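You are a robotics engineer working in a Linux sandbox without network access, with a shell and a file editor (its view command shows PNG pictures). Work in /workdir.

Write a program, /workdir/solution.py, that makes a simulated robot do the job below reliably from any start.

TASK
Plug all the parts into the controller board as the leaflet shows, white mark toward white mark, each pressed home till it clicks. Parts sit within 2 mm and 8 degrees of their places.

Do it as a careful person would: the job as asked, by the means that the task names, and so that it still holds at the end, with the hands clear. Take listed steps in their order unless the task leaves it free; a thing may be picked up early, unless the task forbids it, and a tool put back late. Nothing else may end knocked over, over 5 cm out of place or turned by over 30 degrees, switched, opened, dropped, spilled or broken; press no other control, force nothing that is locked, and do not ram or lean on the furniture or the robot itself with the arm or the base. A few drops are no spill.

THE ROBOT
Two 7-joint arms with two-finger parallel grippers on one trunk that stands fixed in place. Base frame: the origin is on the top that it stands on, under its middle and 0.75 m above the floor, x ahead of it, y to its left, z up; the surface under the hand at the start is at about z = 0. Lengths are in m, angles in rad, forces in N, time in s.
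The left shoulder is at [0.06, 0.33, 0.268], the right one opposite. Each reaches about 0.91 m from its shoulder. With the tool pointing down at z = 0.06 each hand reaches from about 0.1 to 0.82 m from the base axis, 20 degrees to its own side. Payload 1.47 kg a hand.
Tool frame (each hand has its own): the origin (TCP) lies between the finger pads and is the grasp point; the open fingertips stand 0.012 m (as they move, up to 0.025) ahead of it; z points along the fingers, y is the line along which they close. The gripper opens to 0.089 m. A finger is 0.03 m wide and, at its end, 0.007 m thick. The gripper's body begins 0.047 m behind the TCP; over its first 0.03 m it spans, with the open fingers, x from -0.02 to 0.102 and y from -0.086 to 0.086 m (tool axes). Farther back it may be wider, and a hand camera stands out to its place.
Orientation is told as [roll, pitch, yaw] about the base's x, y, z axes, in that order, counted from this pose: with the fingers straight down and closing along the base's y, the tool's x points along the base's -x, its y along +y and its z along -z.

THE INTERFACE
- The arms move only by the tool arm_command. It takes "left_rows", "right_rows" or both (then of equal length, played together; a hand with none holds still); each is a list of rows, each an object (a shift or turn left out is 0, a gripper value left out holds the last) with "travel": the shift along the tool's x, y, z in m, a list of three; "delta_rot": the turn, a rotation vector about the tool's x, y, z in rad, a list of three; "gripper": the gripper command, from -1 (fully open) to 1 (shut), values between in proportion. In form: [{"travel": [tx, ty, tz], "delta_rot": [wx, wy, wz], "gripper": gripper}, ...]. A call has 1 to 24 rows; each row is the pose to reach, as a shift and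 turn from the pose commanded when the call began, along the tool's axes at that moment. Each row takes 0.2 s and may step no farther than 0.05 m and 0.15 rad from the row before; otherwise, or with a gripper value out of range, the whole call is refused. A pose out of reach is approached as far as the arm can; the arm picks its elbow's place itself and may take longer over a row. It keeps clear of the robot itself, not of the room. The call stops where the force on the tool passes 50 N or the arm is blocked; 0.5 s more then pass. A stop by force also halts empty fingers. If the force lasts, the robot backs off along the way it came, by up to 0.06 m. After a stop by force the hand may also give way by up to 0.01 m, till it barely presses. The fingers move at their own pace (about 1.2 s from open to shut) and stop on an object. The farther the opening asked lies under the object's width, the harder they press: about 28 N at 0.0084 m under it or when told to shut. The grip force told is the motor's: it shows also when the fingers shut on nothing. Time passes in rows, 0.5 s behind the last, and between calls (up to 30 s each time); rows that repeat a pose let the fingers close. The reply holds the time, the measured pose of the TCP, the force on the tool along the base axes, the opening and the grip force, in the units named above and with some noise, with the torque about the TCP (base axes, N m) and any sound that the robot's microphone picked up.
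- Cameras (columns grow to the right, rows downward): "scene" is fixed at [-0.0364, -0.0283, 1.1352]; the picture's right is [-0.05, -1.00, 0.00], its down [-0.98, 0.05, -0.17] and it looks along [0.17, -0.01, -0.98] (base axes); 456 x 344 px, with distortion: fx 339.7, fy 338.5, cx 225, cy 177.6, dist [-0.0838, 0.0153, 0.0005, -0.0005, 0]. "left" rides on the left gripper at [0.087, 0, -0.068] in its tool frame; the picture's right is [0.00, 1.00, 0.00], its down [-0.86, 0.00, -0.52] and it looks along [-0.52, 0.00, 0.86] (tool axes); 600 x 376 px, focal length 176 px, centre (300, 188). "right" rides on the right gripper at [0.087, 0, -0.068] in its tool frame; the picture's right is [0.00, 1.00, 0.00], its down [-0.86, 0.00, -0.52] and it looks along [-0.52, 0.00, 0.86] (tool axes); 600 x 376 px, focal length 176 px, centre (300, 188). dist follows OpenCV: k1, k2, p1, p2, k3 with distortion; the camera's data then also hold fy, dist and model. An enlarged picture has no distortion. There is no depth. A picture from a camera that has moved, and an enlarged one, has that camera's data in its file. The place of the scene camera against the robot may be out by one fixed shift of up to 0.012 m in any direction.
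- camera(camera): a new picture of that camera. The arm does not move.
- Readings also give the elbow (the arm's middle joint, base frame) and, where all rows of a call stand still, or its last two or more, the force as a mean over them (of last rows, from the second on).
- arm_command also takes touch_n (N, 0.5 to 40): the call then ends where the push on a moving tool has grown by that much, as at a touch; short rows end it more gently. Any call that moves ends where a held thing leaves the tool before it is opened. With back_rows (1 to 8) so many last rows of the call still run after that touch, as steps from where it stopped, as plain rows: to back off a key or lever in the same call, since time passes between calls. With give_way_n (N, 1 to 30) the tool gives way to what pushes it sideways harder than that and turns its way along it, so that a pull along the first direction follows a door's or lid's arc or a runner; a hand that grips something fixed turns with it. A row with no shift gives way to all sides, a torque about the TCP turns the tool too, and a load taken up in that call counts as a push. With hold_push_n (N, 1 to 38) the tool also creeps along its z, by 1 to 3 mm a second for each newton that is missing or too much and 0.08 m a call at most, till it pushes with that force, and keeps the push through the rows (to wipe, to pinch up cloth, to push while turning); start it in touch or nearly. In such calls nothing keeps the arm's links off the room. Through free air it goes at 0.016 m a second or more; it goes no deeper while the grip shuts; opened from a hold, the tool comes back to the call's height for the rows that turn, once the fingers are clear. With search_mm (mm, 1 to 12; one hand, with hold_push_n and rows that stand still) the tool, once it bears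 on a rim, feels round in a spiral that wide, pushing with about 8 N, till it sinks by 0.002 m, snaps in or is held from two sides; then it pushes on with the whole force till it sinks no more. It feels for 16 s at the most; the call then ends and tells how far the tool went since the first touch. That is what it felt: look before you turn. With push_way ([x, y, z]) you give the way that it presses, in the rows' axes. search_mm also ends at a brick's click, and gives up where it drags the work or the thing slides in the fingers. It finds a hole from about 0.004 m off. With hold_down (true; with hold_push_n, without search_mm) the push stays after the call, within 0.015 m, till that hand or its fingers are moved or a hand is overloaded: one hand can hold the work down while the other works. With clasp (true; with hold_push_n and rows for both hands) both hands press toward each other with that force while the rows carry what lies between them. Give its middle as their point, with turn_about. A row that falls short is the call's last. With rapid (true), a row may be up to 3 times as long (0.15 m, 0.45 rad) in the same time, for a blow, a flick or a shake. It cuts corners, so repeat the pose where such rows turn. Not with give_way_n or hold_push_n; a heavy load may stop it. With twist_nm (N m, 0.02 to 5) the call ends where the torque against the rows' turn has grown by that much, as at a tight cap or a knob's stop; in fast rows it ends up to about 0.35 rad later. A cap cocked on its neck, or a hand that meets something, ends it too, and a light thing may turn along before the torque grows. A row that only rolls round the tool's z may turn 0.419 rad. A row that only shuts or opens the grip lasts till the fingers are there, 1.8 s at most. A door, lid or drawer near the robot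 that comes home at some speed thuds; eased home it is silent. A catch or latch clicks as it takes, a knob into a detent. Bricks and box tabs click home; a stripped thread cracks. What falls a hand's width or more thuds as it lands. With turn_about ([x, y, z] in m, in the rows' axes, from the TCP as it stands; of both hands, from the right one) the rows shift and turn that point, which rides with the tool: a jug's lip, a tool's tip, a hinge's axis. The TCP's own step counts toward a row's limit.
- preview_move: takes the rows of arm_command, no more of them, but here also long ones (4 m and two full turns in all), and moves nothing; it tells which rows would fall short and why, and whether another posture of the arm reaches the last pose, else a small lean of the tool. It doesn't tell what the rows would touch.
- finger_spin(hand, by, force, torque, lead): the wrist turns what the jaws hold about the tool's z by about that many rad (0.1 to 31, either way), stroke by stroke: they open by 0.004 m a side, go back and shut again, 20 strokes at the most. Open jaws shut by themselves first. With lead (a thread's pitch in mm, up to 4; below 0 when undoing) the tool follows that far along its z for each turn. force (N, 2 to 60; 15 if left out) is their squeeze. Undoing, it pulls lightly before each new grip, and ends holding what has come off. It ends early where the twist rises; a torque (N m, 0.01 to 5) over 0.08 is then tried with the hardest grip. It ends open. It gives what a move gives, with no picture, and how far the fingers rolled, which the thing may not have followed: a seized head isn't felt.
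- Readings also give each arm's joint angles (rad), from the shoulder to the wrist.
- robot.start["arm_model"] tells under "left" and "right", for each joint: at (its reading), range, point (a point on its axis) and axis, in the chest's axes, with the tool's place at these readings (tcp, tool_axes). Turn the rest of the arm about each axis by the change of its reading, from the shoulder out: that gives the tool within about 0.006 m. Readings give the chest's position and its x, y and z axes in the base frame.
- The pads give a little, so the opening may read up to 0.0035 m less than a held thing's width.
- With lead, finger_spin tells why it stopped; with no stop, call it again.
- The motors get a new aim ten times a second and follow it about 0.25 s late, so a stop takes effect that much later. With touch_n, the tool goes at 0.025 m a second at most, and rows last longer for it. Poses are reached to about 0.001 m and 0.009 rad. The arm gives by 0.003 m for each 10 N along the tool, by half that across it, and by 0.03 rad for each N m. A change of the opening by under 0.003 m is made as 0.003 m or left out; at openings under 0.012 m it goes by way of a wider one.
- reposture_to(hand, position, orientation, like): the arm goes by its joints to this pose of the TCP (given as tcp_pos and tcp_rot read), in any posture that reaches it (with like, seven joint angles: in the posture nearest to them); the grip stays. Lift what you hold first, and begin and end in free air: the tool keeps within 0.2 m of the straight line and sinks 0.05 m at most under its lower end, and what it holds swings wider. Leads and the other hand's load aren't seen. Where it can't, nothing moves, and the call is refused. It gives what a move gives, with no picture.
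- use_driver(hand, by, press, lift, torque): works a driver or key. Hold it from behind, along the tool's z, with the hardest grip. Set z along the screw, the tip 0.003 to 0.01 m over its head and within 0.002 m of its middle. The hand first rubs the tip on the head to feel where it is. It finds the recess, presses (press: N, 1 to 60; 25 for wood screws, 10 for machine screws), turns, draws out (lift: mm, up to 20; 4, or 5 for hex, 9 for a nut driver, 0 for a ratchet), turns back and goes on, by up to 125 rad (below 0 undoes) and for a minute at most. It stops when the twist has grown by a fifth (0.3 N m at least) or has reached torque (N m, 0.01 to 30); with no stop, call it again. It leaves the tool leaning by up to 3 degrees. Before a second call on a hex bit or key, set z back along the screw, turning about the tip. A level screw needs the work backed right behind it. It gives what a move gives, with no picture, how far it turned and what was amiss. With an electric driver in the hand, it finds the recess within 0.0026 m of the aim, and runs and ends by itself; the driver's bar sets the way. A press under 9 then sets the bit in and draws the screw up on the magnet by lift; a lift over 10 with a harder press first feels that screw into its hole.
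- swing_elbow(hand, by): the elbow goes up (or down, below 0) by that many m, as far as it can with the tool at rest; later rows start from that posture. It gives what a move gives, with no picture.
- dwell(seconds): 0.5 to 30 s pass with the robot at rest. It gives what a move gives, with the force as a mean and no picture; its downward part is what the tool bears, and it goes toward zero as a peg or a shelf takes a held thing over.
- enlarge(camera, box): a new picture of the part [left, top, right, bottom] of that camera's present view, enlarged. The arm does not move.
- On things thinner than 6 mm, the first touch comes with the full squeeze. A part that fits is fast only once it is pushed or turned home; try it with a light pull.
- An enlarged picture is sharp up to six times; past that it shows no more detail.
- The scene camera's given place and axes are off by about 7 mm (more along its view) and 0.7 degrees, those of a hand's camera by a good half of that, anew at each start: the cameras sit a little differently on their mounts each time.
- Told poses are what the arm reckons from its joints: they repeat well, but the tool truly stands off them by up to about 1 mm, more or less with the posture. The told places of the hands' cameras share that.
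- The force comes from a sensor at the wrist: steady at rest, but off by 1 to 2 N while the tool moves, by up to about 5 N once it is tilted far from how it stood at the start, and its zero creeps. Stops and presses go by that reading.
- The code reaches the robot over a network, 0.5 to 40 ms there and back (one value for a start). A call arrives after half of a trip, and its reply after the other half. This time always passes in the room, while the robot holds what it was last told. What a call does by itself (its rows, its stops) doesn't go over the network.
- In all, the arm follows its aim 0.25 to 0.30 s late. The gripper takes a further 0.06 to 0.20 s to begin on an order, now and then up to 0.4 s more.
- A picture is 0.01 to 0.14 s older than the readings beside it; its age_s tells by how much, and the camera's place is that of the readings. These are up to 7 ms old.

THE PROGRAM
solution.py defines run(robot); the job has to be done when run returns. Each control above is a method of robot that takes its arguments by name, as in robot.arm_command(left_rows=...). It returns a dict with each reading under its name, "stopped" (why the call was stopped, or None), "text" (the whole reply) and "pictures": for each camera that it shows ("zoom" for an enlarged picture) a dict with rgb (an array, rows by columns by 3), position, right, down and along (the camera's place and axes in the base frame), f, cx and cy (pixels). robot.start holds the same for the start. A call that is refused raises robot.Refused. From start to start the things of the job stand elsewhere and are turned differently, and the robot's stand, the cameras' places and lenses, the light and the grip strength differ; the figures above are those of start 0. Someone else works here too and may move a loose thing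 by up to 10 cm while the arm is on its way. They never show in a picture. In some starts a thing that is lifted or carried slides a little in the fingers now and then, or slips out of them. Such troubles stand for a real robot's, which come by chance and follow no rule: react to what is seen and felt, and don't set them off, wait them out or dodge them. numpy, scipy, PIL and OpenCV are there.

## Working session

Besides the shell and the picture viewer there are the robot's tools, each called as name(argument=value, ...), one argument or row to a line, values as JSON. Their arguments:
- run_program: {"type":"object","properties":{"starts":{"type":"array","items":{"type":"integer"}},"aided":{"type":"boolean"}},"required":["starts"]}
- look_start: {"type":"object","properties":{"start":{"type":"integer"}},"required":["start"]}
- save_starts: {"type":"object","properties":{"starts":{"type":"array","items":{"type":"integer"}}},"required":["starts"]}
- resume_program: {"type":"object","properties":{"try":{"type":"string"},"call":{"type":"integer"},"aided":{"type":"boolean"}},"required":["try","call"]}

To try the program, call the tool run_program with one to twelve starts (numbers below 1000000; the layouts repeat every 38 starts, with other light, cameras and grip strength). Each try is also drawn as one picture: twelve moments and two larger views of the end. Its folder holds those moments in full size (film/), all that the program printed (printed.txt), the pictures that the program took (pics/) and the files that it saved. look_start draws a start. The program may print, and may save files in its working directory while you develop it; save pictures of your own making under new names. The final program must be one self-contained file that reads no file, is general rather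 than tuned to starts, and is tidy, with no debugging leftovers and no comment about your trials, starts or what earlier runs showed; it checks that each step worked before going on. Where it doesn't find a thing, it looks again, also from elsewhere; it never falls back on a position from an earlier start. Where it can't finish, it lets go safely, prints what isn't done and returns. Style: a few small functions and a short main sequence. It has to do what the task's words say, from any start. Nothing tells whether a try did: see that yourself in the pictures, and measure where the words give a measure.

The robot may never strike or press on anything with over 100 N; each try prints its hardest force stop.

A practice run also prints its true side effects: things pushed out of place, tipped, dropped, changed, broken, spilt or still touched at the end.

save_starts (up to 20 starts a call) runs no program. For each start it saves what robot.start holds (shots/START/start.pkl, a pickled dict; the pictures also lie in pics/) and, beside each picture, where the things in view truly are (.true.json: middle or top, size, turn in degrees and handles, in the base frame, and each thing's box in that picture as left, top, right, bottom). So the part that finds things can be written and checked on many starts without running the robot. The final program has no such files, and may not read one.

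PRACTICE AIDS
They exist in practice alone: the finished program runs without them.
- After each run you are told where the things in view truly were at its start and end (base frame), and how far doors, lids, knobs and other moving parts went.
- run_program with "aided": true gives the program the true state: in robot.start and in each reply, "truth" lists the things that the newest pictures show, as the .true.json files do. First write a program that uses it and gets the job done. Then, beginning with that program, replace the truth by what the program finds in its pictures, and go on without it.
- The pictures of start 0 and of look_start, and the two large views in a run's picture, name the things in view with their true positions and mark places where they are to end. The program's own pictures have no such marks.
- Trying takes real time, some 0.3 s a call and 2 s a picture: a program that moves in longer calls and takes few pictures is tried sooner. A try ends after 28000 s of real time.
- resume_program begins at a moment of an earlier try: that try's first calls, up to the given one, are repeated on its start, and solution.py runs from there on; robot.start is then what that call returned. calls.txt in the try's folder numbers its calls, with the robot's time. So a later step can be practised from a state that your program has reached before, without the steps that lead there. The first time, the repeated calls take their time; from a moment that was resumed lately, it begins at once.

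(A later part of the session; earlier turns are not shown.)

View /tmp/all0.png

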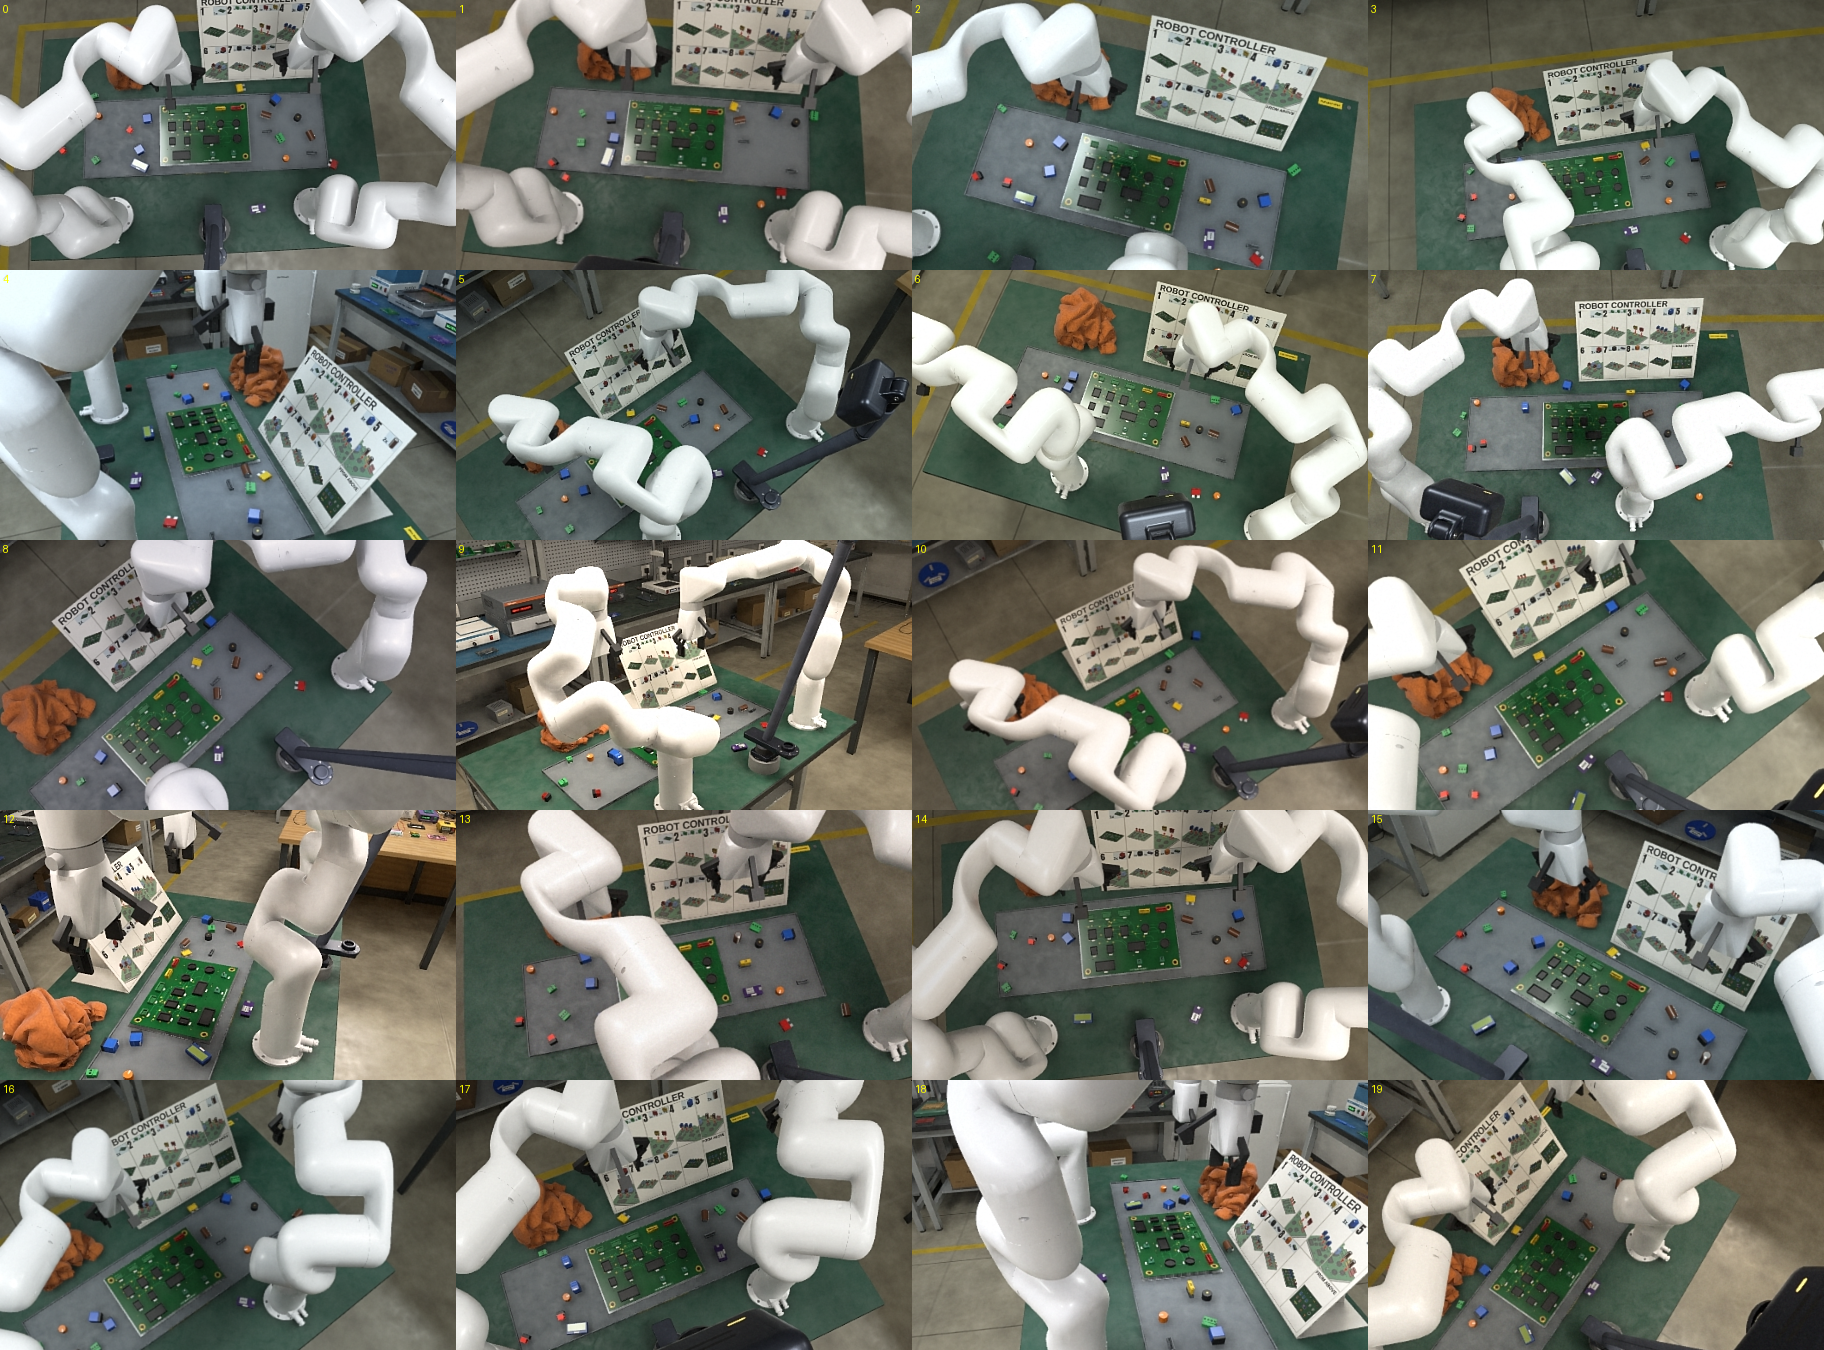

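View /tmp/all1.png

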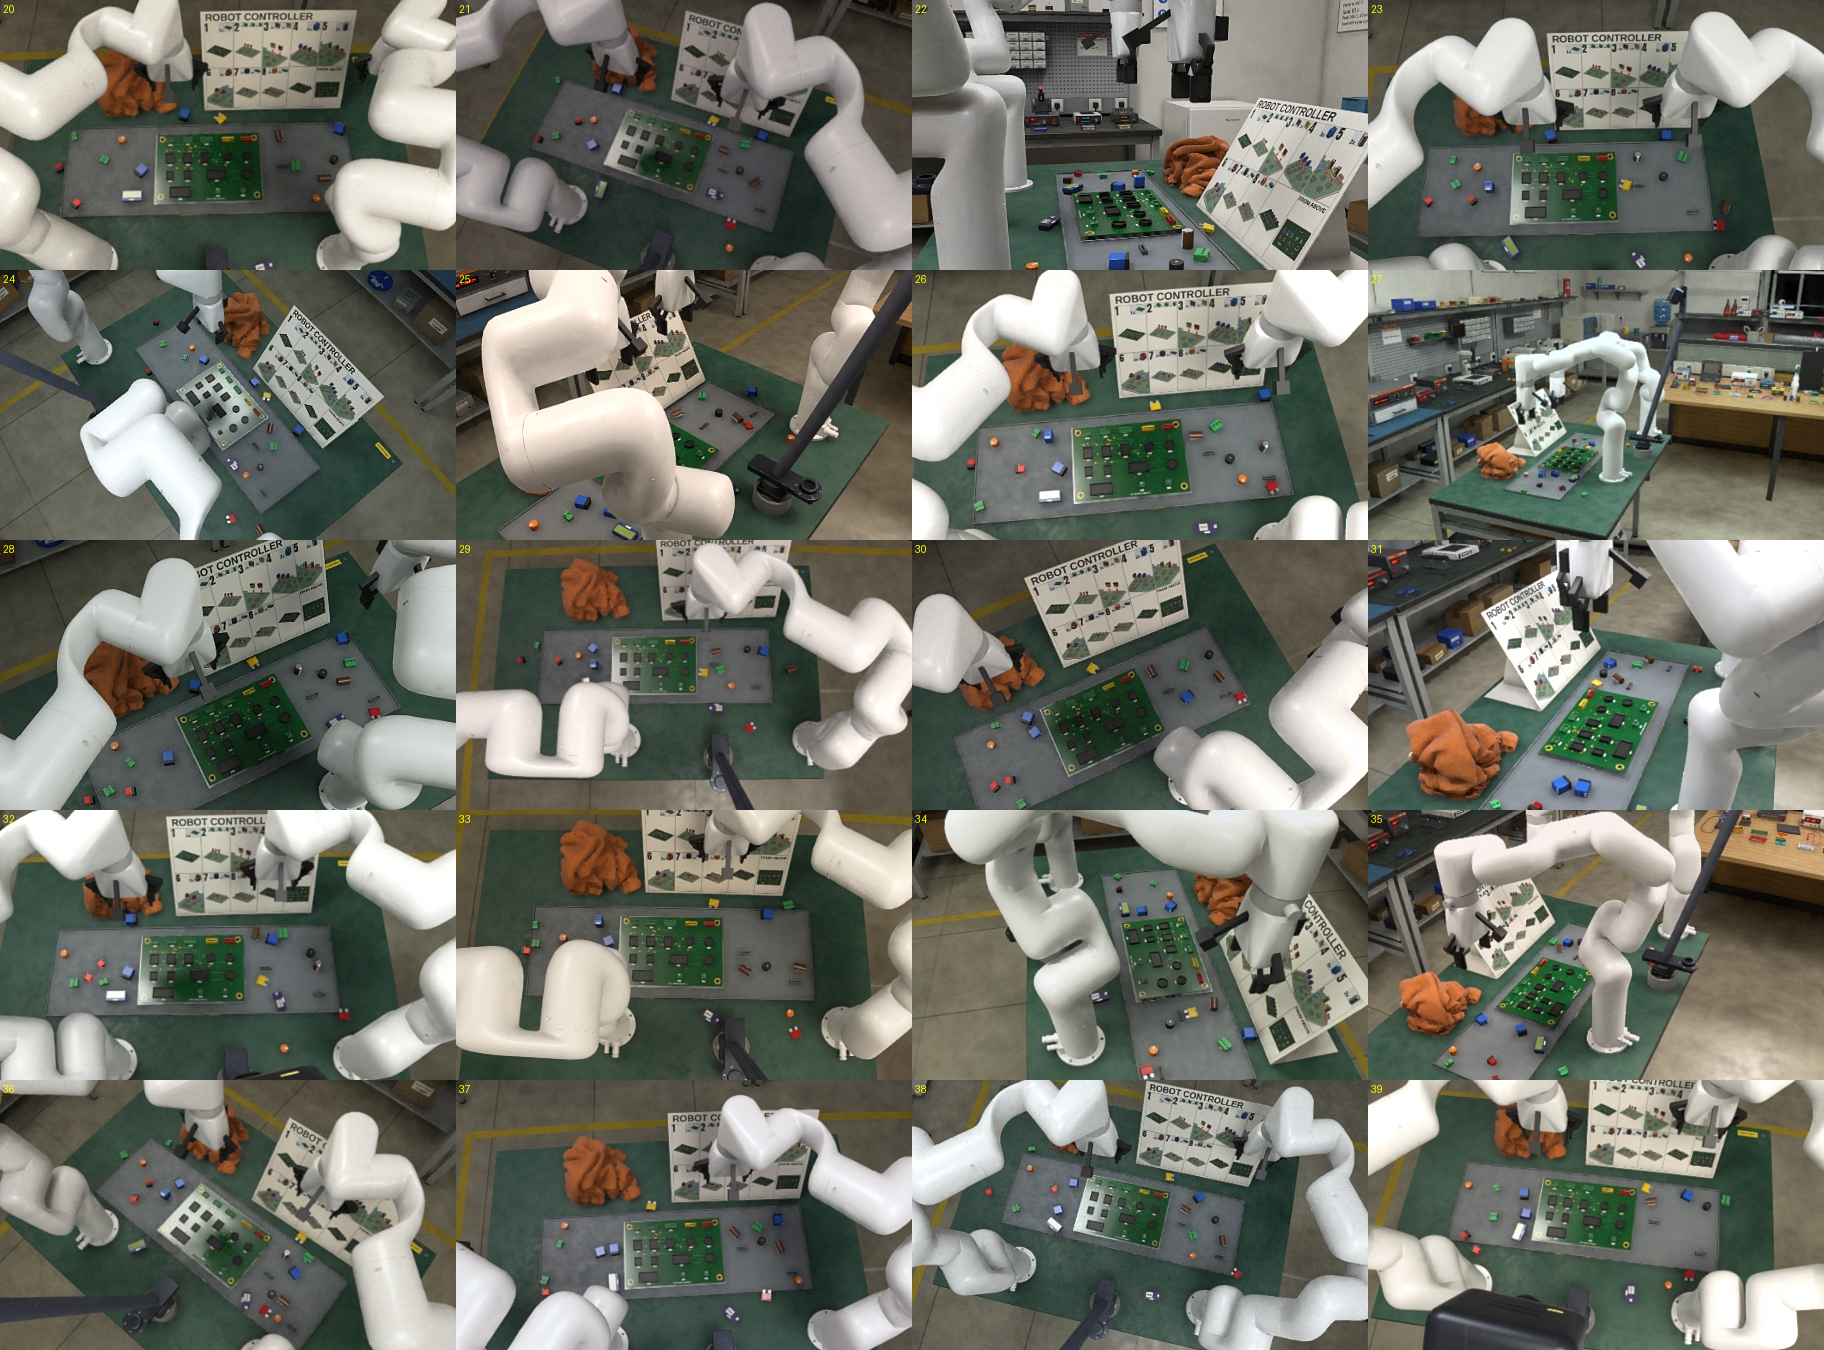

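```bash
cd /workdir; cat > st.py <<'E'
import json,sys,pickle,collections,numpy as np
S=collections.defaultdict(list)
for s in range(40):
    T={}
    for c in ['scene','left','right']:
        for t in json.load(open(f'shots/{s}/pics/000_{c}.true.json'))['things']:
            T.setdefault((t['name'],tuple(t['centre'])),t)
    d=pickle.load(open(f'shots/{s}/start.pkl','rb'))
    P=np.array([t['centre'] for t in T.values()])
    print(s,len(T),d['left_tcp_pos'],d['left_tcp_rot'][2],d['right_tcp_pos'],d['chest position'][2],np.round(d['arm_model']['left']['point'][0],3),'x',P[:,0].min(),P[:,0].max(),'y',P[:,1].min(),P[:,1].max(),d['pictures']['left']['f'],d['pictures']['left']['rgb'].shape[:2])
    for t in T.values(): S[t['name']].append((t['tilt'],tuple(t['size'])))
for k,v in S.items(): print(k,collections.Counter(v))
E
python3 st.py
```

```text
0 16 [0.3822, 0.0854, 0.2868] -0.001 [0.3897, -0.2496, 0.3327] 0.268 [0.06 0.33 0.  ] x 0.061 0.496 y -0.413 0.514 175.7 (376, 600)
1 16 [0.3757, 0.1104, 0.309] 0.0 [0.373, -0.2734, 0.2965] 0.2681 [0.06 0.33 0.  ] x 0.096 0.443 y -0.418 0.409 175.7 (376, 600)
2 16 [0.4574, -0.0705, 0.2565] 0.0 [0.0688, -0.7307, 0.308] 0.268 [0.06 0.33 0.  ] x 0.052 0.478 y -0.618 0.217 175.7 (376, 600)
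3 16 [0.4041, 0.3489, 0.2644] -0.002 [0.3847, -0.0754, 0.3433] 0.2681 [0.06 0.33 0.  ] x 0.098 0.442 y -0.349 0.557 175.7 (376, 600)
4 16 [0.3923, 0.2446, 0.3065] -0.001 [0.3868, -0.0605, 0.3398] 0.2681 [0.06 0.33 0.  ] x 0.112 0.458 y -0.353 0.577 175.7 (376, 600)
5 16 [0.41, 0.4841, 0.2899] 0.0 [0.4625, 0.0166, 0.2794] 0.2679 [0.06 0.33 0.  ] x 0.073 0.496 y -0.14 0.653 175.7 (376, 600)
6 16 [0.1866, 0.7099, 0.2765] 0.0 [0.3907, 0.0361, 0.2948] 0.268 [0.06 0.33 0.  ] x 0.112 0.451 y -0.158 0.617 175.7 (376, 600)
7 16 [0.4617, -0.0292, 0.3052] 0.0 [0.1863, -0.7099, 0.3142] 0.268 [0.06 0.33 0.  ] x 0.077 0.508 y -0.653 0.276 175.7 (376, 600)
8 16 [0.0676, 0.7303, 0.3536] 0.003 [0.4613, 0.031, 0.2624] 0.2681 [0.06 0.33 0.  ] x 0.098 0.486 y -0.175 0.607 175.7 (376, 600)
9 16 [0.3505, 0.3541, 0.3441] 0.0 [0.3877, -0.0519, 0.2774] 0.2681 [0.06 0.33 0.  ] x 0.115 0.612 y -0.222 0.592 175.7 (376, 600)
10 16 [0.4074, 0.5268, 0.3538] 0.0 [0.4619, 0.0284, 0.3287] 0.2681 [0.06 0.33 0.  ] x 0.132 0.502 y -0.232 0.624 175.7 (376, 600)
11 16 [0.4261, 0.1812, 0.286] 0.0 [0.4026, -0.2281, 0.2898] 0.268 [0.06 0.33 0.  ] x 0.035 0.439 y -0.344 0.422 175.7 (376, 600)
12 16 [0.3606, 0.5091, 0.3541] 0.0 [0.3845, 0.0718, 0.3311] 0.2681 [0.06 0.33 0.  ] x 0.117 0.448 y -0.177 0.544 175.7 (376, 600)
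13 16 [0.3548, 0.3757, 0.35] -0.002 [0.3881, 0.0518, 0.3441] 0.2679 [0.06 0.33 0.  ] x 0.134 0.448 y -0.238 0.658 175.7 (376, 600)
14 16 [0.3763, 0.1085, 0.3517] 0.0 [0.3998, -0.2319, 0.2916] 0.2679 [0.06 0.33 0.  ] x 0.073 0.526 y -0.388 0.421 175.7 (376, 600)
15 16 [0.3815, 0.0887, 0.2943] 0.0 [0.3761, -0.2699, 0.3139] 0.2679 [0.06 0.33 0.  ] x 0.1 0.488 y -0.38 0.433 175.7 (376, 600)
16 16 [0.4571, -0.0726, 0.2446] 0.002 [0.3486, -0.5387, 0.338] 0.2679 [0.06 0.33 0.  ] x 0.123 0.489 y -0.553 0.326 175.7 (376, 600)
17 16 [0.3898, -0.0348, 0.3276] 0.0 [0.3767, -0.4888, 0.3073] 0.268 [0.06 0.33 0.  ] x 0.058 0.444 y -0.469 0.365 175.7 (376, 600)
18 16 [0.3976, 0.2951, 0.27] 0.001 [0.3883, -0.0524, 0.3146] 0.268 [0.06 0.33 0.  ] x 0.102 0.492 y -0.332 0.577 175.7 (376, 600)
19 16 [0.4574, -0.0694, 0.2229] -0.002 [0.4249, -0.451, 0.3107] 0.2679 [0.06 0.33 0.  ] x 0.119 0.565 y -0.465 0.315 175.7 (376, 600)
20 16 [0.4526, 0.0958, 0.2585] 0.0 [0.4574, -0.4152, 0.2643] 0.2679 [0.06 0.33 0.  ] x 0.037 0.504 y -0.374 0.458 175.7 (376, 600)
21 16 [0.4015, 0.2303, 0.2827] 0.0 [0.3819, -0.086, 0.3366] 0.2681 [0.06 0.33 0.  ] x 0.101 0.494 y -0.203 0.559 175.7 (376, 600)
22 16 [0.3637, 0.1447, 0.3085] -0.002 [0.3943, -0.2417, 0.2939] 0.2681 [0.06 0.33 0.  ] x 0.133 0.485 y -0.361 0.402 175.7 (376, 600)
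23 16 [0.3573, 0.1595, 0.3416] -0.002 [0.3623, -0.1482, 0.3433] 0.268 [0.06 0.33 0.  ] x 0.113 0.494 y -0.34 0.516 175.7 (376, 600)
24 16 [0.3879, -0.0525, 0.2812] -0.002 [0.0679, -0.7304, 0.3538] 0.268 [0.06 0.33 0.  ] x 0.098 0.495 y -0.639 0.296 175.7 (376, 600)
25 16 [0.3407, 0.1927, 0.351] 0.0 [0.3859, -0.0671, 0.3449] 0.268 [0.06 0.33 0.  ] x 0.076 0.438 y -0.363 0.505 175.7 (376, 600)
26 16 [0.4487, 0.1141, 0.2761] 0.0 [0.3805, -0.2636, 0.3366] 0.268 [0.06 0.33 0.  ] x 0.126 0.49 y -0.382 0.452 175.7 (376, 600)
27 16 [0.4166, 0.4868, 0.2995] 0.0 [0.4547, 0.0863, 0.2577] 0.268 [0.06 0.33 0.  ] x 0.112 0.62 y -0.271 0.627 175.7 (376, 600)
28 16 [0.3841, -0.0771, 0.3313] 0.0 [0.3655, -0.5268, 0.3432] 0.2679 [0.06 0.33 0.  ] x 0.103 0.499 y -0.566 0.262 175.7 (376, 600)
29 16 [0.0684, 0.7306, 0.316] -0.001 [0.3871, 0.0579, 0.2885] 0.2682 [0.06 0.33 0.  ] x 0.103 0.413 y -0.273 0.714 175.7 (376, 600)
30 16 [0.4631, -0.0024, 0.2858] -0.002 [0.1867, -0.7099, 0.3002] 0.268 [0.06 0.33 0.  ] x 0.115 0.488 y -0.58 0.173 175.7 (376, 600)
31 16 [0.3408, 0.1922, 0.3442] -0.002 [0.5136, -0.0996, 0.2669] 0.268 [0.06 0.33 0.  ] x 0.137 0.455 y -0.298 0.464 175.7 (376, 600)
32 16 [0.3932, 0.2452, 0.2846] 0.002 [0.452, -0.0985, 0.2564] 0.2679 [0.06 0.33 0.  ] x 0.089 0.498 y -0.31 0.463 175.7 (376, 600)
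33 16 [0.0686, 0.7305, 0.2909] 0.0 [0.4608, 0.0433, 0.2465] 0.2678 [0.06 0.33 0.  ] x 0.045 0.435 y -0.208 0.602 175.7 (376, 600)
34 16 [0.4617, -0.0324, 0.3467] 0.0 [0.3871, -0.413, 0.3524] 0.2679 [0.06 0.33 0.  ] x 0.121 0.494 y -0.542 0.313 175.7 (376, 600)
35 16 [0.3602, 0.4987, 0.3349] 0.0 [0.4626, -0.0129, 0.341] 0.2678 [0.06 0.33 0.  ] x 0.118 0.622 y -0.162 0.621 175.7 (376, 600)
36 16 [0.3758, 0.1099, 0.2946] -0.002 [0.4212, -0.1918, 0.2988] 0.2679 [0.06 0.33 0.  ] x 0.089 0.445 y -0.294 0.459 175.7 (376, 600)
37 16 [0.2781, 0.6664, 0.2759] 0.0 [0.4613, -0.0285, 0.246] 0.2681 [0.06 0.33 0.  ] x 0.127 0.494 y -0.256 0.52 175.7 (376, 600)
38 16 [0.3825, 0.0836, 0.3143] -0.002 [0.5109, -0.3453, 0.2453] 0.2679 [0.06 0.33 0.  ] x 0.061 0.496 y -0.413 0.514 175.7 (376, 600)
39 16 [0.3762, 0.1092, 0.3459] 0.0 [0.4388, -0.2447, 0.3457] 0.268 [0.06 0.33 0.  ] x 0.096 0.443 y -0.418 0.409 175.7 (376, 600)
plug-in relay Counter({(90, (0.022, 0.028, 0.034)): 109, (0, (0.022, 0.028, 0.034)): 10, (95, (0.022, 0.028, 0.034)): 1})
smoothing capacitor Counter({(90, (0.022, 0.022, 0.035)): 70, (0, (0.022, 0.022, 0.035)): 8})
two-way terminal plug Counter({(90, (0.016, 0.015, 0.024)): 40})
three-way terminal plug Counter({(90, (0.024, 0.015, 0.024)): 40})
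four-way terminal plug Counter({(90, (0.031, 0.015, 0.024)): 40})
yellow plug-in fuse Counter({(88, (0.03, 0.01, 0.031)): 28, (0, (0.03, 0.01, 0.031)): 6, (103, (0.03, 0.01, 0.031)): 2, (105, (0.03, 0.01, 0.031)): 2, (96, (0.03, 0.01, 0.031)): 1, (104, (0.03, 0.01, 0.031)): 1})
red plug-in fuse Counter({(88, (0.03, 0.01, 0.031)): 25, (93, (0.03, 0.01, 0.031)): 3, (106, (0.03, 0.01, 0.031)): 2, (105, (0.03, 0.01, 0.031)): 2, (104, (0.03, 0.01, 0.031)): 1, (103, (0.03, 0.01, 0.031)): 1, (102, (0.03, 0.01, 0.031)): 1})
motor driver module Counter({(94, (0.017, 0.023, 0.023)): 78})
processor module Counter({(0, (0.053, 0.027, 0.016)): 39})
plug-in buzzer Counter({(0, (0.025, 0.025, 0.019)): 40})
display module Counter({(0, (0.058, 0.031, 0.018)): 33, (7, (0.058, 0.031, 0.018)): 2})
orange pointer knob Counter({(0, (0.021, 0.021, 0.018)): 49})
controller leaflet Counter({(0, (0.42, 0.193, 0.265)): 4})
controller board Counter({(0, (0.31, 0.22, 0.031)): 2})
```

```bash
cd /workdir; grep -l "controller board" shots/*/pics/*.true.json | while read f; do python3 -c "
import json,sys
for t in json.load(open('$f'))['things']:
    if 'controller' in t['name']: print('$f',t)
"; done
mkdir -p dev; cat > dev/base.py <<'E'
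import numpy as np, cv2, os, sys, time, pickle
from scipy.spatial.transform import Rotation as Rot
DOWN = np.diag([-1.0, 1.0, -1.0])
def rot(rpy): return Rot.from_euler('xyz', rpy).as_matrix() @ DOWN
class Arm:
    def __init__(s, robot, side):
        s.robot, s.side = robot, side
        s.read(robot.start)
    def read(s, r):
        s.r = r
        s.p = np.array(r[s.side + '_tcp_pos']); s.R = rot(r[s.side + '_tcp_rot'])
        return r
    def go(s, p, R=None, grip=None, step=0.045, **kw):
        R = s.R if R is None else R
        while True:
            d = s.R.T @ (np.array(p) - s.p); w = Rot.from_matrix(s.R.T @ R).as_rotvec()
            n = int(max(1, np.ceil(np.linalg.norm(d) / step), np.ceil(np.linalg.norm(w) / 0.14)))
            rows = [dict(travel=list(d * k / n), delta_rot=list(w * k / n)) for k in range(1, min(n, 24) + 1)]
            if grip is not None:
                for r in rows: r['gripper'] = grip
            r = s.read(s.robot.arm_command(**{s.side + '_rows': rows}, **kw))
            if n <= 24 or r['stopped']: return r
    def look(s, target, dist, R):
        along = R @ np.array([-0.517, 0, 0.856])
        return s.go(np.array(target) - along * dist - R @ np.array([0.087, 0, -0.068]), R)
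    def zoom(s, target, k, name=None):
        c = s.p + s.R @ np.array([0.087, 0, -0.068])
        v = s.R.T @ (np.array(target) - c)
        z = v @ np.array([-0.517, 0, 0.856]); u = 300 + 175.7 * v[1] / z; w = 188 + 175.7 * (v @ np.array([-0.856, 0, -0.517])) / z
        box = [int(u - 300 / k), int(w - 188 / k), int(u + 300 / k), int(w + 188 / k)]
        r = s.robot.enlarge(camera=s.side, box=box)
        return r['pictures']['zoom']
E
cat > dev/e1.py <<'E'
def run(robot):
    print(os.getcwd(), os.listdir('.'), __file__ if '__file__' in globals() else None)
    L, R = Arm(robot, 'left'), Arm(robot, 'right')
    r = L.go([0.35, 0.35, 0.3]); print(r['text']); print(r.keys(), r['pictures'].keys())
    r = R.go([0.40, -0.15, 0.3], rot([0, -0.2, 0])); print(r['text'])
    t=time.time(); r = robot.camera(camera='right'); print(r['text'], time.time()-t)
    for tg in [(0.62,-0.03,0.18),(0.62,-0.15,0.18),(0.62,-0.27,0.18),(0.56,-0.03,0.07),(0.56,-0.15,0.07),(0.56,-0.27,0.07)]:
        t=time.time(); z = R.zoom(tg, 5); print({k:(v if k!='rgb' else v.shape) for k,v in z.items()}, time.time()-t)
    r = robot.enlarge(camera='right', box=[200,100,300,200]); print(r['text'], r['pictures']['zoom']['rgb'].shape)
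    r = robot.enlarge(camera='right', box=[200.5,100.5,400,150]); print(r['text'], r['pictures']['zoom']['rgb'].shape)
    r = robot.enlarge(camera='right', box=[0,0,600,376]); print(r['text'], r['pictures']['zoom']['rgb'].shape)
    r = robot.enlarge(camera='scene', box=[150,90,270,180]); print(r['text'], r['pictures']['zoom']['rgb'].shape)
    R.look([0.34,0.01,0.01], 0.28, rot([0,0.4,0])); 
    robot.camera(camera='right')
    for tg in [(0.34,0.01,0.01)]:
        R.zoom(tg, 2.4)
    for tg in [(0.39,0.08,0.01),(0.39,-0.07,0.01),(0.29,0.08,0.01),(0.29,-0.07,0.01)]:
        R.zoom(tg, 5)
E
cat dev/base.py dev/e1.py > solution.py
```

```text
shots/16/pics/000_left.true.json {'name': 'controller board', 'centre': [0.33, -0.08, 0.02], 'size': [0.31, 0.22, 0.031], 'yaw': -90.0, 'tilt': 0, 'foot_top_z': [0.005, 0.036], 'box': [165, 0, 420, 129]}
shots/16/pics/000_right.true.json {'name': 'controller board', 'centre': [0.33, -0.08, 0.02], 'size': [0.31, 0.22, 0.031], 'yaw': -90.0, 'tilt': 0, 'foot_top_z': [0.005, 0.036], 'box': [421, 60, 600, 170]}
shots/16/pics/000_scene.true.json {'name': 'controller board', 'centre': [0.33, -0.08, 0.02], 'size': [0.31, 0.22, 0.031], 'yaw': -90.0, 'tilt': 0, 'foot_top_z': [0.005, 0.036], 'box': [103, 146, 227, 258]}
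shots/27/pics/000_left.true.json {'name': 'controller leaflet', 'centre': [0.62, 0.027, 0.133], 'size': [0.42, 0.193, 0.265], 'yaw': -89.0, 'tilt': 0, 'foot_top_z': [0.0, 0.265], 'box': [0, 179, 216, 345]}
shots/27/pics/000_left.true.json {'name': 'controller board', 'centre': [0.33, 0.22, 0.02], 'size': [0.31, 0.22, 0.031], 'yaw': -90.0, 'tilt': 0, 'foot_top_z': [0.005, 0.036], 'box': [15, 1, 248, 147]}
shots/27/pics/000_right.true.json {'name': 'controller leaflet', 'centre': [0.62, 0.027, 0.133], 'size': [0.42, 0.193, 0.265], 'yaw': -89.0, 'tilt': 0, 'foot_top_z': [0.0, 0.265], 'box': [93, 172, 414, 362]}
shots/27/pics/000_right.true.json {'name': 'controller board', 'centre': [0.33, 0.22, 0.02], 'size': [0.31, 0.22, 0.031], 'yaw': -90.0, 'tilt': 0, 'foot_top_z': [0.005, 0.036], 'box': [286, 0, 532, 132]}
shots/27/pics/000_scene.true.json {'name': 'controller leaflet', 'centre': [0.62, 0.027, 0.133], 'size': [0.42, 0.193, 0.265], 'yaw': -89.0, 'tilt': 0, 'foot_top_z': [0.0, 0.265], 'box': [138, 118, 198, 187]}
shots/27/pics/000_scene.true.json {'name': 'controller board', 'centre': [0.33, 0.22, 0.02], 'size': [0.31, 0.22, 0.031], 'yaw': -90.0, 'tilt': 0, 'foot_top_z': [0.005, 0.036], 'box': [169, 176, 232, 204]}
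```

run_program(
  starts=[0],
)

```text
start 0: the program ran to its end; ended at 6 s after 20 calls; force stops 0; side effects: none; picture: runs/004_start0/film.png
truly, at the start (base frame, m): plug-in relay middle [0.393, 0.216, 0.016], turned 5.0 degrees; plug-in relay middle [0.282, 0.244, 0.016], turned 30.0 degrees; plug-in relay middle [0.439, -0.232, 0.016], turned 134.0 degrees; smoothing capacitor middle [0.386, -0.195, 0.016], turned 159.0 degrees; smoothing capacitor middle [0.304, -0.344, 0.016], turned -68.0 degrees; two-way terminal plug middle [0.489, 0.408, 0.008], turned 18.0 degrees; three-way terminal plug middle [0.252, 0.394, 0.013], turned 35.0 degrees; four-way terminal plug middle [0.3, -0.238, 0.013], turned -154.0 degrees; yellow plug-in fuse middle [0.496, -0.115, 0.005], turned -171.0 degrees; red plug-in fuse middle [0.203, -0.413, 0.009], turned -24.0 degrees; motor driver module middle [0.297, 0.514, 0.008], turned -144.0 degrees; motor driver module middle [0.357, 0.281, 0.013], turned -129.0 degrees; processor module middle [0.061, -0.145, 0.008], turned -83.0 degrees; plug-in buzzer middle [0.372, -0.305, 0.015], turned 76.0 degrees; display module middle [0.224, 0.242, 0.014], turned -117.0 degrees; orange pointer knob middle [0.227, -0.252, 0.014], turned -179.0 degrees
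truly, at the end (base frame, m): plug-in relay middle [0.393, 0.216, 0.016], turned 5.0 degrees; plug-in relay middle [0.282, 0.244, 0.016], turned 30.0 degrees; plug-in relay middle [0.439, -0.232, 0.016], turned 134.0 degrees; smoothing capacitor middle [0.386, -0.195, 0.016], turned 159.0 degrees; smoothing capacitor middle [0.304, -0.344, 0.016], turned -68.0 degrees; two-way terminal plug middle [0.489, 0.408, 0.008], turned 18.0 degrees; three-way terminal plug middle [0.252, 0.394, 0.013], turned 35.0 degrees; four-way terminal plug middle [0.3, -0.238, 0.013], turned -154.0 degrees; yellow plug-in fuse middle [0.496, -0.115, 0.005], turned -171.0 degrees; red plug-in fuse middle [0.203, -0.413, 0.009], turned -24.0 degrees; motor driver module middle [0.297, 0.514, 0.008], turned -144.0 degrees; motor driver module middle [0.357, 0.281, 0.013], turned -129.0 degrees; processor module middle [0.061, -0.145, 0.008], turned -83.0 degrees; plug-in buzzer middle [0.372, -0.305, 0.015], turned 76.0 degrees; display module middle [0.224, 0.242, 0.014], turned -117.0 degrees; orange pointer knob middle [0.227, -0.252, 0.014], turned -179.0 degrees
gles: [0.583, -0.749, -0.463, 2.388, -0.311, 1.454, -2.871]
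left_elbow: [-0.0651, 0.4401, 0.515]
right_tcp_pos: [0.4, -0.1503, 0.2999]
right_tcp_rot: [-0.002, -0.199, 0.004]
right_force: [0.0, 0.0, -0.4]
right_ft_torque: [0.01, -0.02, 0.0]
right_grip_width: 0.0887
right_grip_force: 0.1
right_joint angles: [1.342, -0.593, -0.632, 2.299, -0.506, 1.23, -2.225]
right_elbow: [0.061, -0.462, 0.5353]
right joints allow a turn about the tool's z of: [6.283, -1.396]
chest position: [-0.0, -0.0001, 0.268]
chest axes: [[1.0, 0.0, 0.0], [0.0, 1.0, 0.0], [0.0, 0.0, 1.0]]
taken 0.5395710468292236
{'position': array([ 0.3014, -0.1508,  0.3481]), 'right': array([-4.7e-03,  1.0e+00, -6.0e-04]), 'down': array([0.7371, 0.0038, 0.6758]), 'along': array([ 0.6758,  0.0027, -0.7371]), 'f': 878.6, 'cx': -5.0, 'cy': -119.5, 'age_s': 0.041, 'rgb': (376, 600, 3)} 0.35909581184387207
{'position': array([ 0.3014, -0.1508,  0.3482]), 'right': array([-4.8e-03,  1.0e+00, -2.0e-04]), 'down': array([0.7369, 0.0036, 0.6759]), 'along': array([ 0.6759,  0.0031, -0.7369]), 'f': 878.6, 'cx': 305.0, 'cy': -119.5, 'age_s': 0.028, 'rgb': (376, 600, 3)} 0.2806220054626465
{'position': array([ 0.3015, -0.1509,  0.3482]), 'right': array([-4.8e-03,  1.0e+00,  2.0e-04]), 'down': array([0.7368, 0.0034, 0.6761]), 'along': array([ 0.6761,  0.0034, -0.7368]), 'f': 878.6, 'cx': 615.0, 'cy': -119.5, 'age_s': 0.048, 'rgb': (376, 600, 3)} 0.2685811519622803
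{'position': array([ 0.3015, -0.1509,  0.3483]), 'right': array([-4.9e-03,  1.0e+00,  6.0e-04]), 'down': array([0.7366, 0.0032, 0.6762]), 'along': array([ 0.6762,  0.0037, -0.7366]), 'f': 878.6, 'cx': 25.0, 'cy': 185.5, 'age_s': 0.035, 'rgb': (376, 600, 3)} 0.30817723274230957
{'position': array([ 0.3015, -0.1509,  0.3483]), 'right': array([-4.9e-03,  1.0e+00,  8.0e-04]), 'down': array([0.7365, 0.003 , 0.6763]), 'along': array([ 0.6763,  0.0039, -0.7365]), 'f': 878.6, 'cx': 300.0, 'cy': 185.5, 'age_s': 0.021, 'rgb': (376, 600, 3)} 0.32410144805908203
{'position': array([ 0.3014, -0.1511,  0.3484]), 'right': array([-5.e-03,  1.e+00,  9.e-04]), 'down': array([0.7364, 0.0031, 0.6766]), 'along': array([ 0.6766,  0.0041, -0.7364]), 'f': 878.6, 'cx': 580.0, 'cy': 185.5, 'age_s': 0.041, 'rgb': (376, 600, 3)} 0.28125643730163574
3.76 times; it has an f, cx and cy of its own (376, 600, 3)
3.01 times; it has an f, cx and cy of its own (376, 600, 3)
1.00 times; it has an f, cx and cy of its own (376, 600, 3)
3.77 times; it has an f, cx and cy of its own (347, 456, 3)
```

```bash
cd /workdir/runs/004_start0; head -60 printed.txt | cut -c1-400; ls . pics; cat calls.txt | cut -c1-200; python3 -c "
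from PIL import Image
import glob
f=sorted(glob.glob('pics/*zoom*.png'))
o=Image.new('RGB',(1800,752))
for i in range(6): o.paste(Image.open(f[i]).rotate(180),(600*(i%3),376*(i//3)))
o.save('/tmp/a.png')
o=Image.new('RGB',(1200,752))
for i in range(4): o.paste(Image.open(f[-4+i]).rotate(180),(600*(i%2),376*(i//2)))
o.resize((1800,1128),Image.BICUBIC).save('/tmp/b.png')
"
```

```text
/workdir/runs/004_start0 ['.link', 'solution.py', 'printed.txt', 'pics'] solution.py
time_s: 2.6
left_tcp_pos: [0.3508, 0.3496, 0.3008]
left_tcp_rot: [0.002, 0.002, -0.001]
left_force: [0.1, 0.0, 0.0]
left_ft_torque: [0.0, 0.03, 0.0]
left_grip_width: 0.0887
left_grip_force: 0.0
left_joint angles: [0.583, -0.747, -0.463, 2.388, -0.311, 1.454, -2.871]
left_elbow: [-0.0651, 0.4401, 0.515]
right_tcp_pos: [0.3897, -0.2496, 0.3326]
right_tcp_rot: [0.0, 0.0, -0.001]
right_force: [-0.1, 0.0, -0.1]
right_ft_torque: [-0.01, -0.01, 0.0]
right_grip_width: 0.0887
right_grip_force: 0.2
right_joint angles: [1.293, -0.717, -0.728, 2.162, -0.454, 1.557, -2.433]
right_elbow: [0.049, -0.4971, 0.515]
left joints allow a turn about the tool's z of: [1.396, -6.283]
chest position: [-0.0, -0.0001, 0.268]
chest axes: [[1.0, 0.0, 0.0], [0.0, 1.0, 0.0], [0.0, 0.0, 1.0]]
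dict_keys(['stopped', 'text', 'time_s', 'left_tcp_pos', 'left_tcp_rot', 'left_force', 'left_ft_torque', 'left_grip_width', 'left_grip_force', 'left_joint angles', 'left_elbow', 'right_tcp_pos', 'right_tcp_rot', 'right_force', 'right_ft_torque', 'right_grip_width', 'right_grip_force', 'right_joint angles', 'right_elbow', "left joints allow a turn about the tool's z of", 'chest position', 'chest axe
time_s: 3.8
left_tcp_pos: [0.3507, 0.3497, 0.3008]
left_tcp_rot: [0.002, 0.002, -0.001]
left_force: [0.0, 0.2, -0.1]
left_ft_torque: [-0.02, 0.01, 0.0]
left_grip_width: 0.0887
left_grip_force: 0.1
left_joint angles: [0.583, -0.749, -0.463, 2.388, -0.311, 1.454, -2.871]
left_elbow: [-0.0651, 0.4401, 0.515]
right_tcp_pos: [0.4, -0.1503, 0.2999]
right_tcp_rot: [-0.002, -0.199, 0.004]
right_force: [0.0, 0.0, -0.4]
right_ft_torque: [0.01, -0.02, 0.0]
right_grip_width: 0.0887
right_grip_force: 0.1
right_joint angles: [1.342, -0.593, -0.632, 2.299, -0.506, 1.23, -2.225]
right_elbow: [0.061, -0.462, 0.5353]
right joints allow a turn about the tool's z of: [6.283, -1.396]
chest position: [-0.0, -0.0001, 0.268]
chest axes: [[1.0, 0.0, 0.0], [0.0, 1.0, 0.0], [0.0, 0.0, 1.0]]
taken 0.5395710468292236
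{'position': array([ 0.3014, -0.1508,  0.3481]), 'right': array([-4.7e-03,  1.0e+00, -6.0e-04]), 'down': array([0.7371, 0.0038, 0.6758]), 'along': array([ 0.6758,  0.0027, -0.7371]), 'f': 878.6, 'cx': -5.0, 'cy': -119.5, 'age_s': 0.041, 'rgb': (376, 600, 3)} 0.35909581184387207
{'position': array([ 0.3014, -0.1508,  0.3482]), 'right': array([-4.8e-03,  1.0e+00, -2.0e-04]), 'down': array([0.7369, 0.0036, 0.6759]), 'along': array([ 0.6759,  0.0031, -0.7369]), 'f': 878.6, 'cx': 305.0, 'cy': -119.5, 'age_s': 0.028, 'rgb': (376, 600, 3)} 0.2806220054626465
{'position': array([ 0.3015, -0.1509,  0.3482]), 'right': array([-4.8e-03,  1.0e+00,  2.0e-04]), 'down': array([0.7368, 0.0034, 0.6761]), 'along': array([ 0.6761,  0.0034, -0.7368]), 'f': 878.6, 'cx': 615.0, 'cy': -119.5, 'age_s': 0.048, 'rgb': (376, 600, 3)} 0.2685811519622803
{'position': array([ 0.3015, -0.1509,  0.3483]), 'right': array([-4.9e-03,  1.0e+00,  6.0e-04]), 'down': array([0.7366, 0.0032, 0.6762]), 'along': array([ 0.6762,  0.0037, -0.7366]), 'f': 878.6, 'cx': 25.0, 'cy': 185.5, 'age_s': 0.035, 'rgb': (376, 600, 3)} 0.30817723274230957
{'position': array([ 0.3015, -0.1509,  0.3483]), 'right': array([-4.9e-03,  1.0e+00,  8.0e-04]), 'down': array([0.7365, 0.003 , 0.6763]), 'along': array([ 0.6763,  0.0039, -0.7365]), 'f': 878.6, 'cx': 300.0, 'cy': 185.5, 'age_s': 0.021, 'rgb': (376, 600, 3)} 0.32410144805908203
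{'position': array([ 0.3014, -0.1511,  0.3484]), 'right': array([-5.e-03,  1.e+00,  9.e-04]), 'down': array([0.7364, 0.0031, 0.6766]), 'along': array([ 0.6766,  0.0041, -0.7364]), 'f': 878.6, 'cx': 580.0, 'cy': 185.5, 'age_s': 0.041, 'rgb': (376, 600, 3)} 0.28125643730163574
3.76 times; it has an f, cx and cy of its own (376, 600, 3)
3.01 times; it has an f, cx and cy of its own (376, 600, 3)
1.00 times; it has an f, cx and cy of its own (376, 600, 3)
3.77 times; it has an f, cx and cy of its own (347, 456, 3)
.:
calls.txt
film
film.png
pics
printed.txt
solution.py

pics:
000_left.json
000_left.png
000_right.json
000_right.png
000_scene.json
000_scene.png
003_right.json
003_right.png
004_zoom.json
004_zoom.png
005_zoom.json
005_zoom.png
006_zoom.json
006_zoom.png
007_zoom.json
007_zoom.png
008_zoom.json
008_zoom.png
009_zoom.json
009_zoom.png
010_zoom.json
010_zoom.png
011_zoom.json
011_zoom.png
012_zoom.json
012_zoom.png
013_zoom.json
013_zoom.png
016_right.json
016_right.png
017_zoom.json
017_zoom.png
018_zoom.json
018_zoom.png
019_zoom.json
019_zoom.png
020_zoom.json
020_zoom.png
021_zoom.json
021_zoom.png
1 2.6 s arm_command
2 3.8 s arm_command
3 3.8 s camera
4 3.8 s enlarge
5 3.8 s enlarge
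6 3.8 s enlarge
7 3.8 s enlarge
8 3.9 s enlarge
9 3.9 s enlarge
10 3.9 s enlarge
11 3.9 s enlarge
12 3.9 s enlarge
13 4.0 s enlarge
14 5.5 s arm_command
15 5.5 s camera
16 5.5 s enlarge
17 5.5 s enlarge
18 5.6 s enlarge
19 5.6 s enlarge
20 5.6 s enlarge
```

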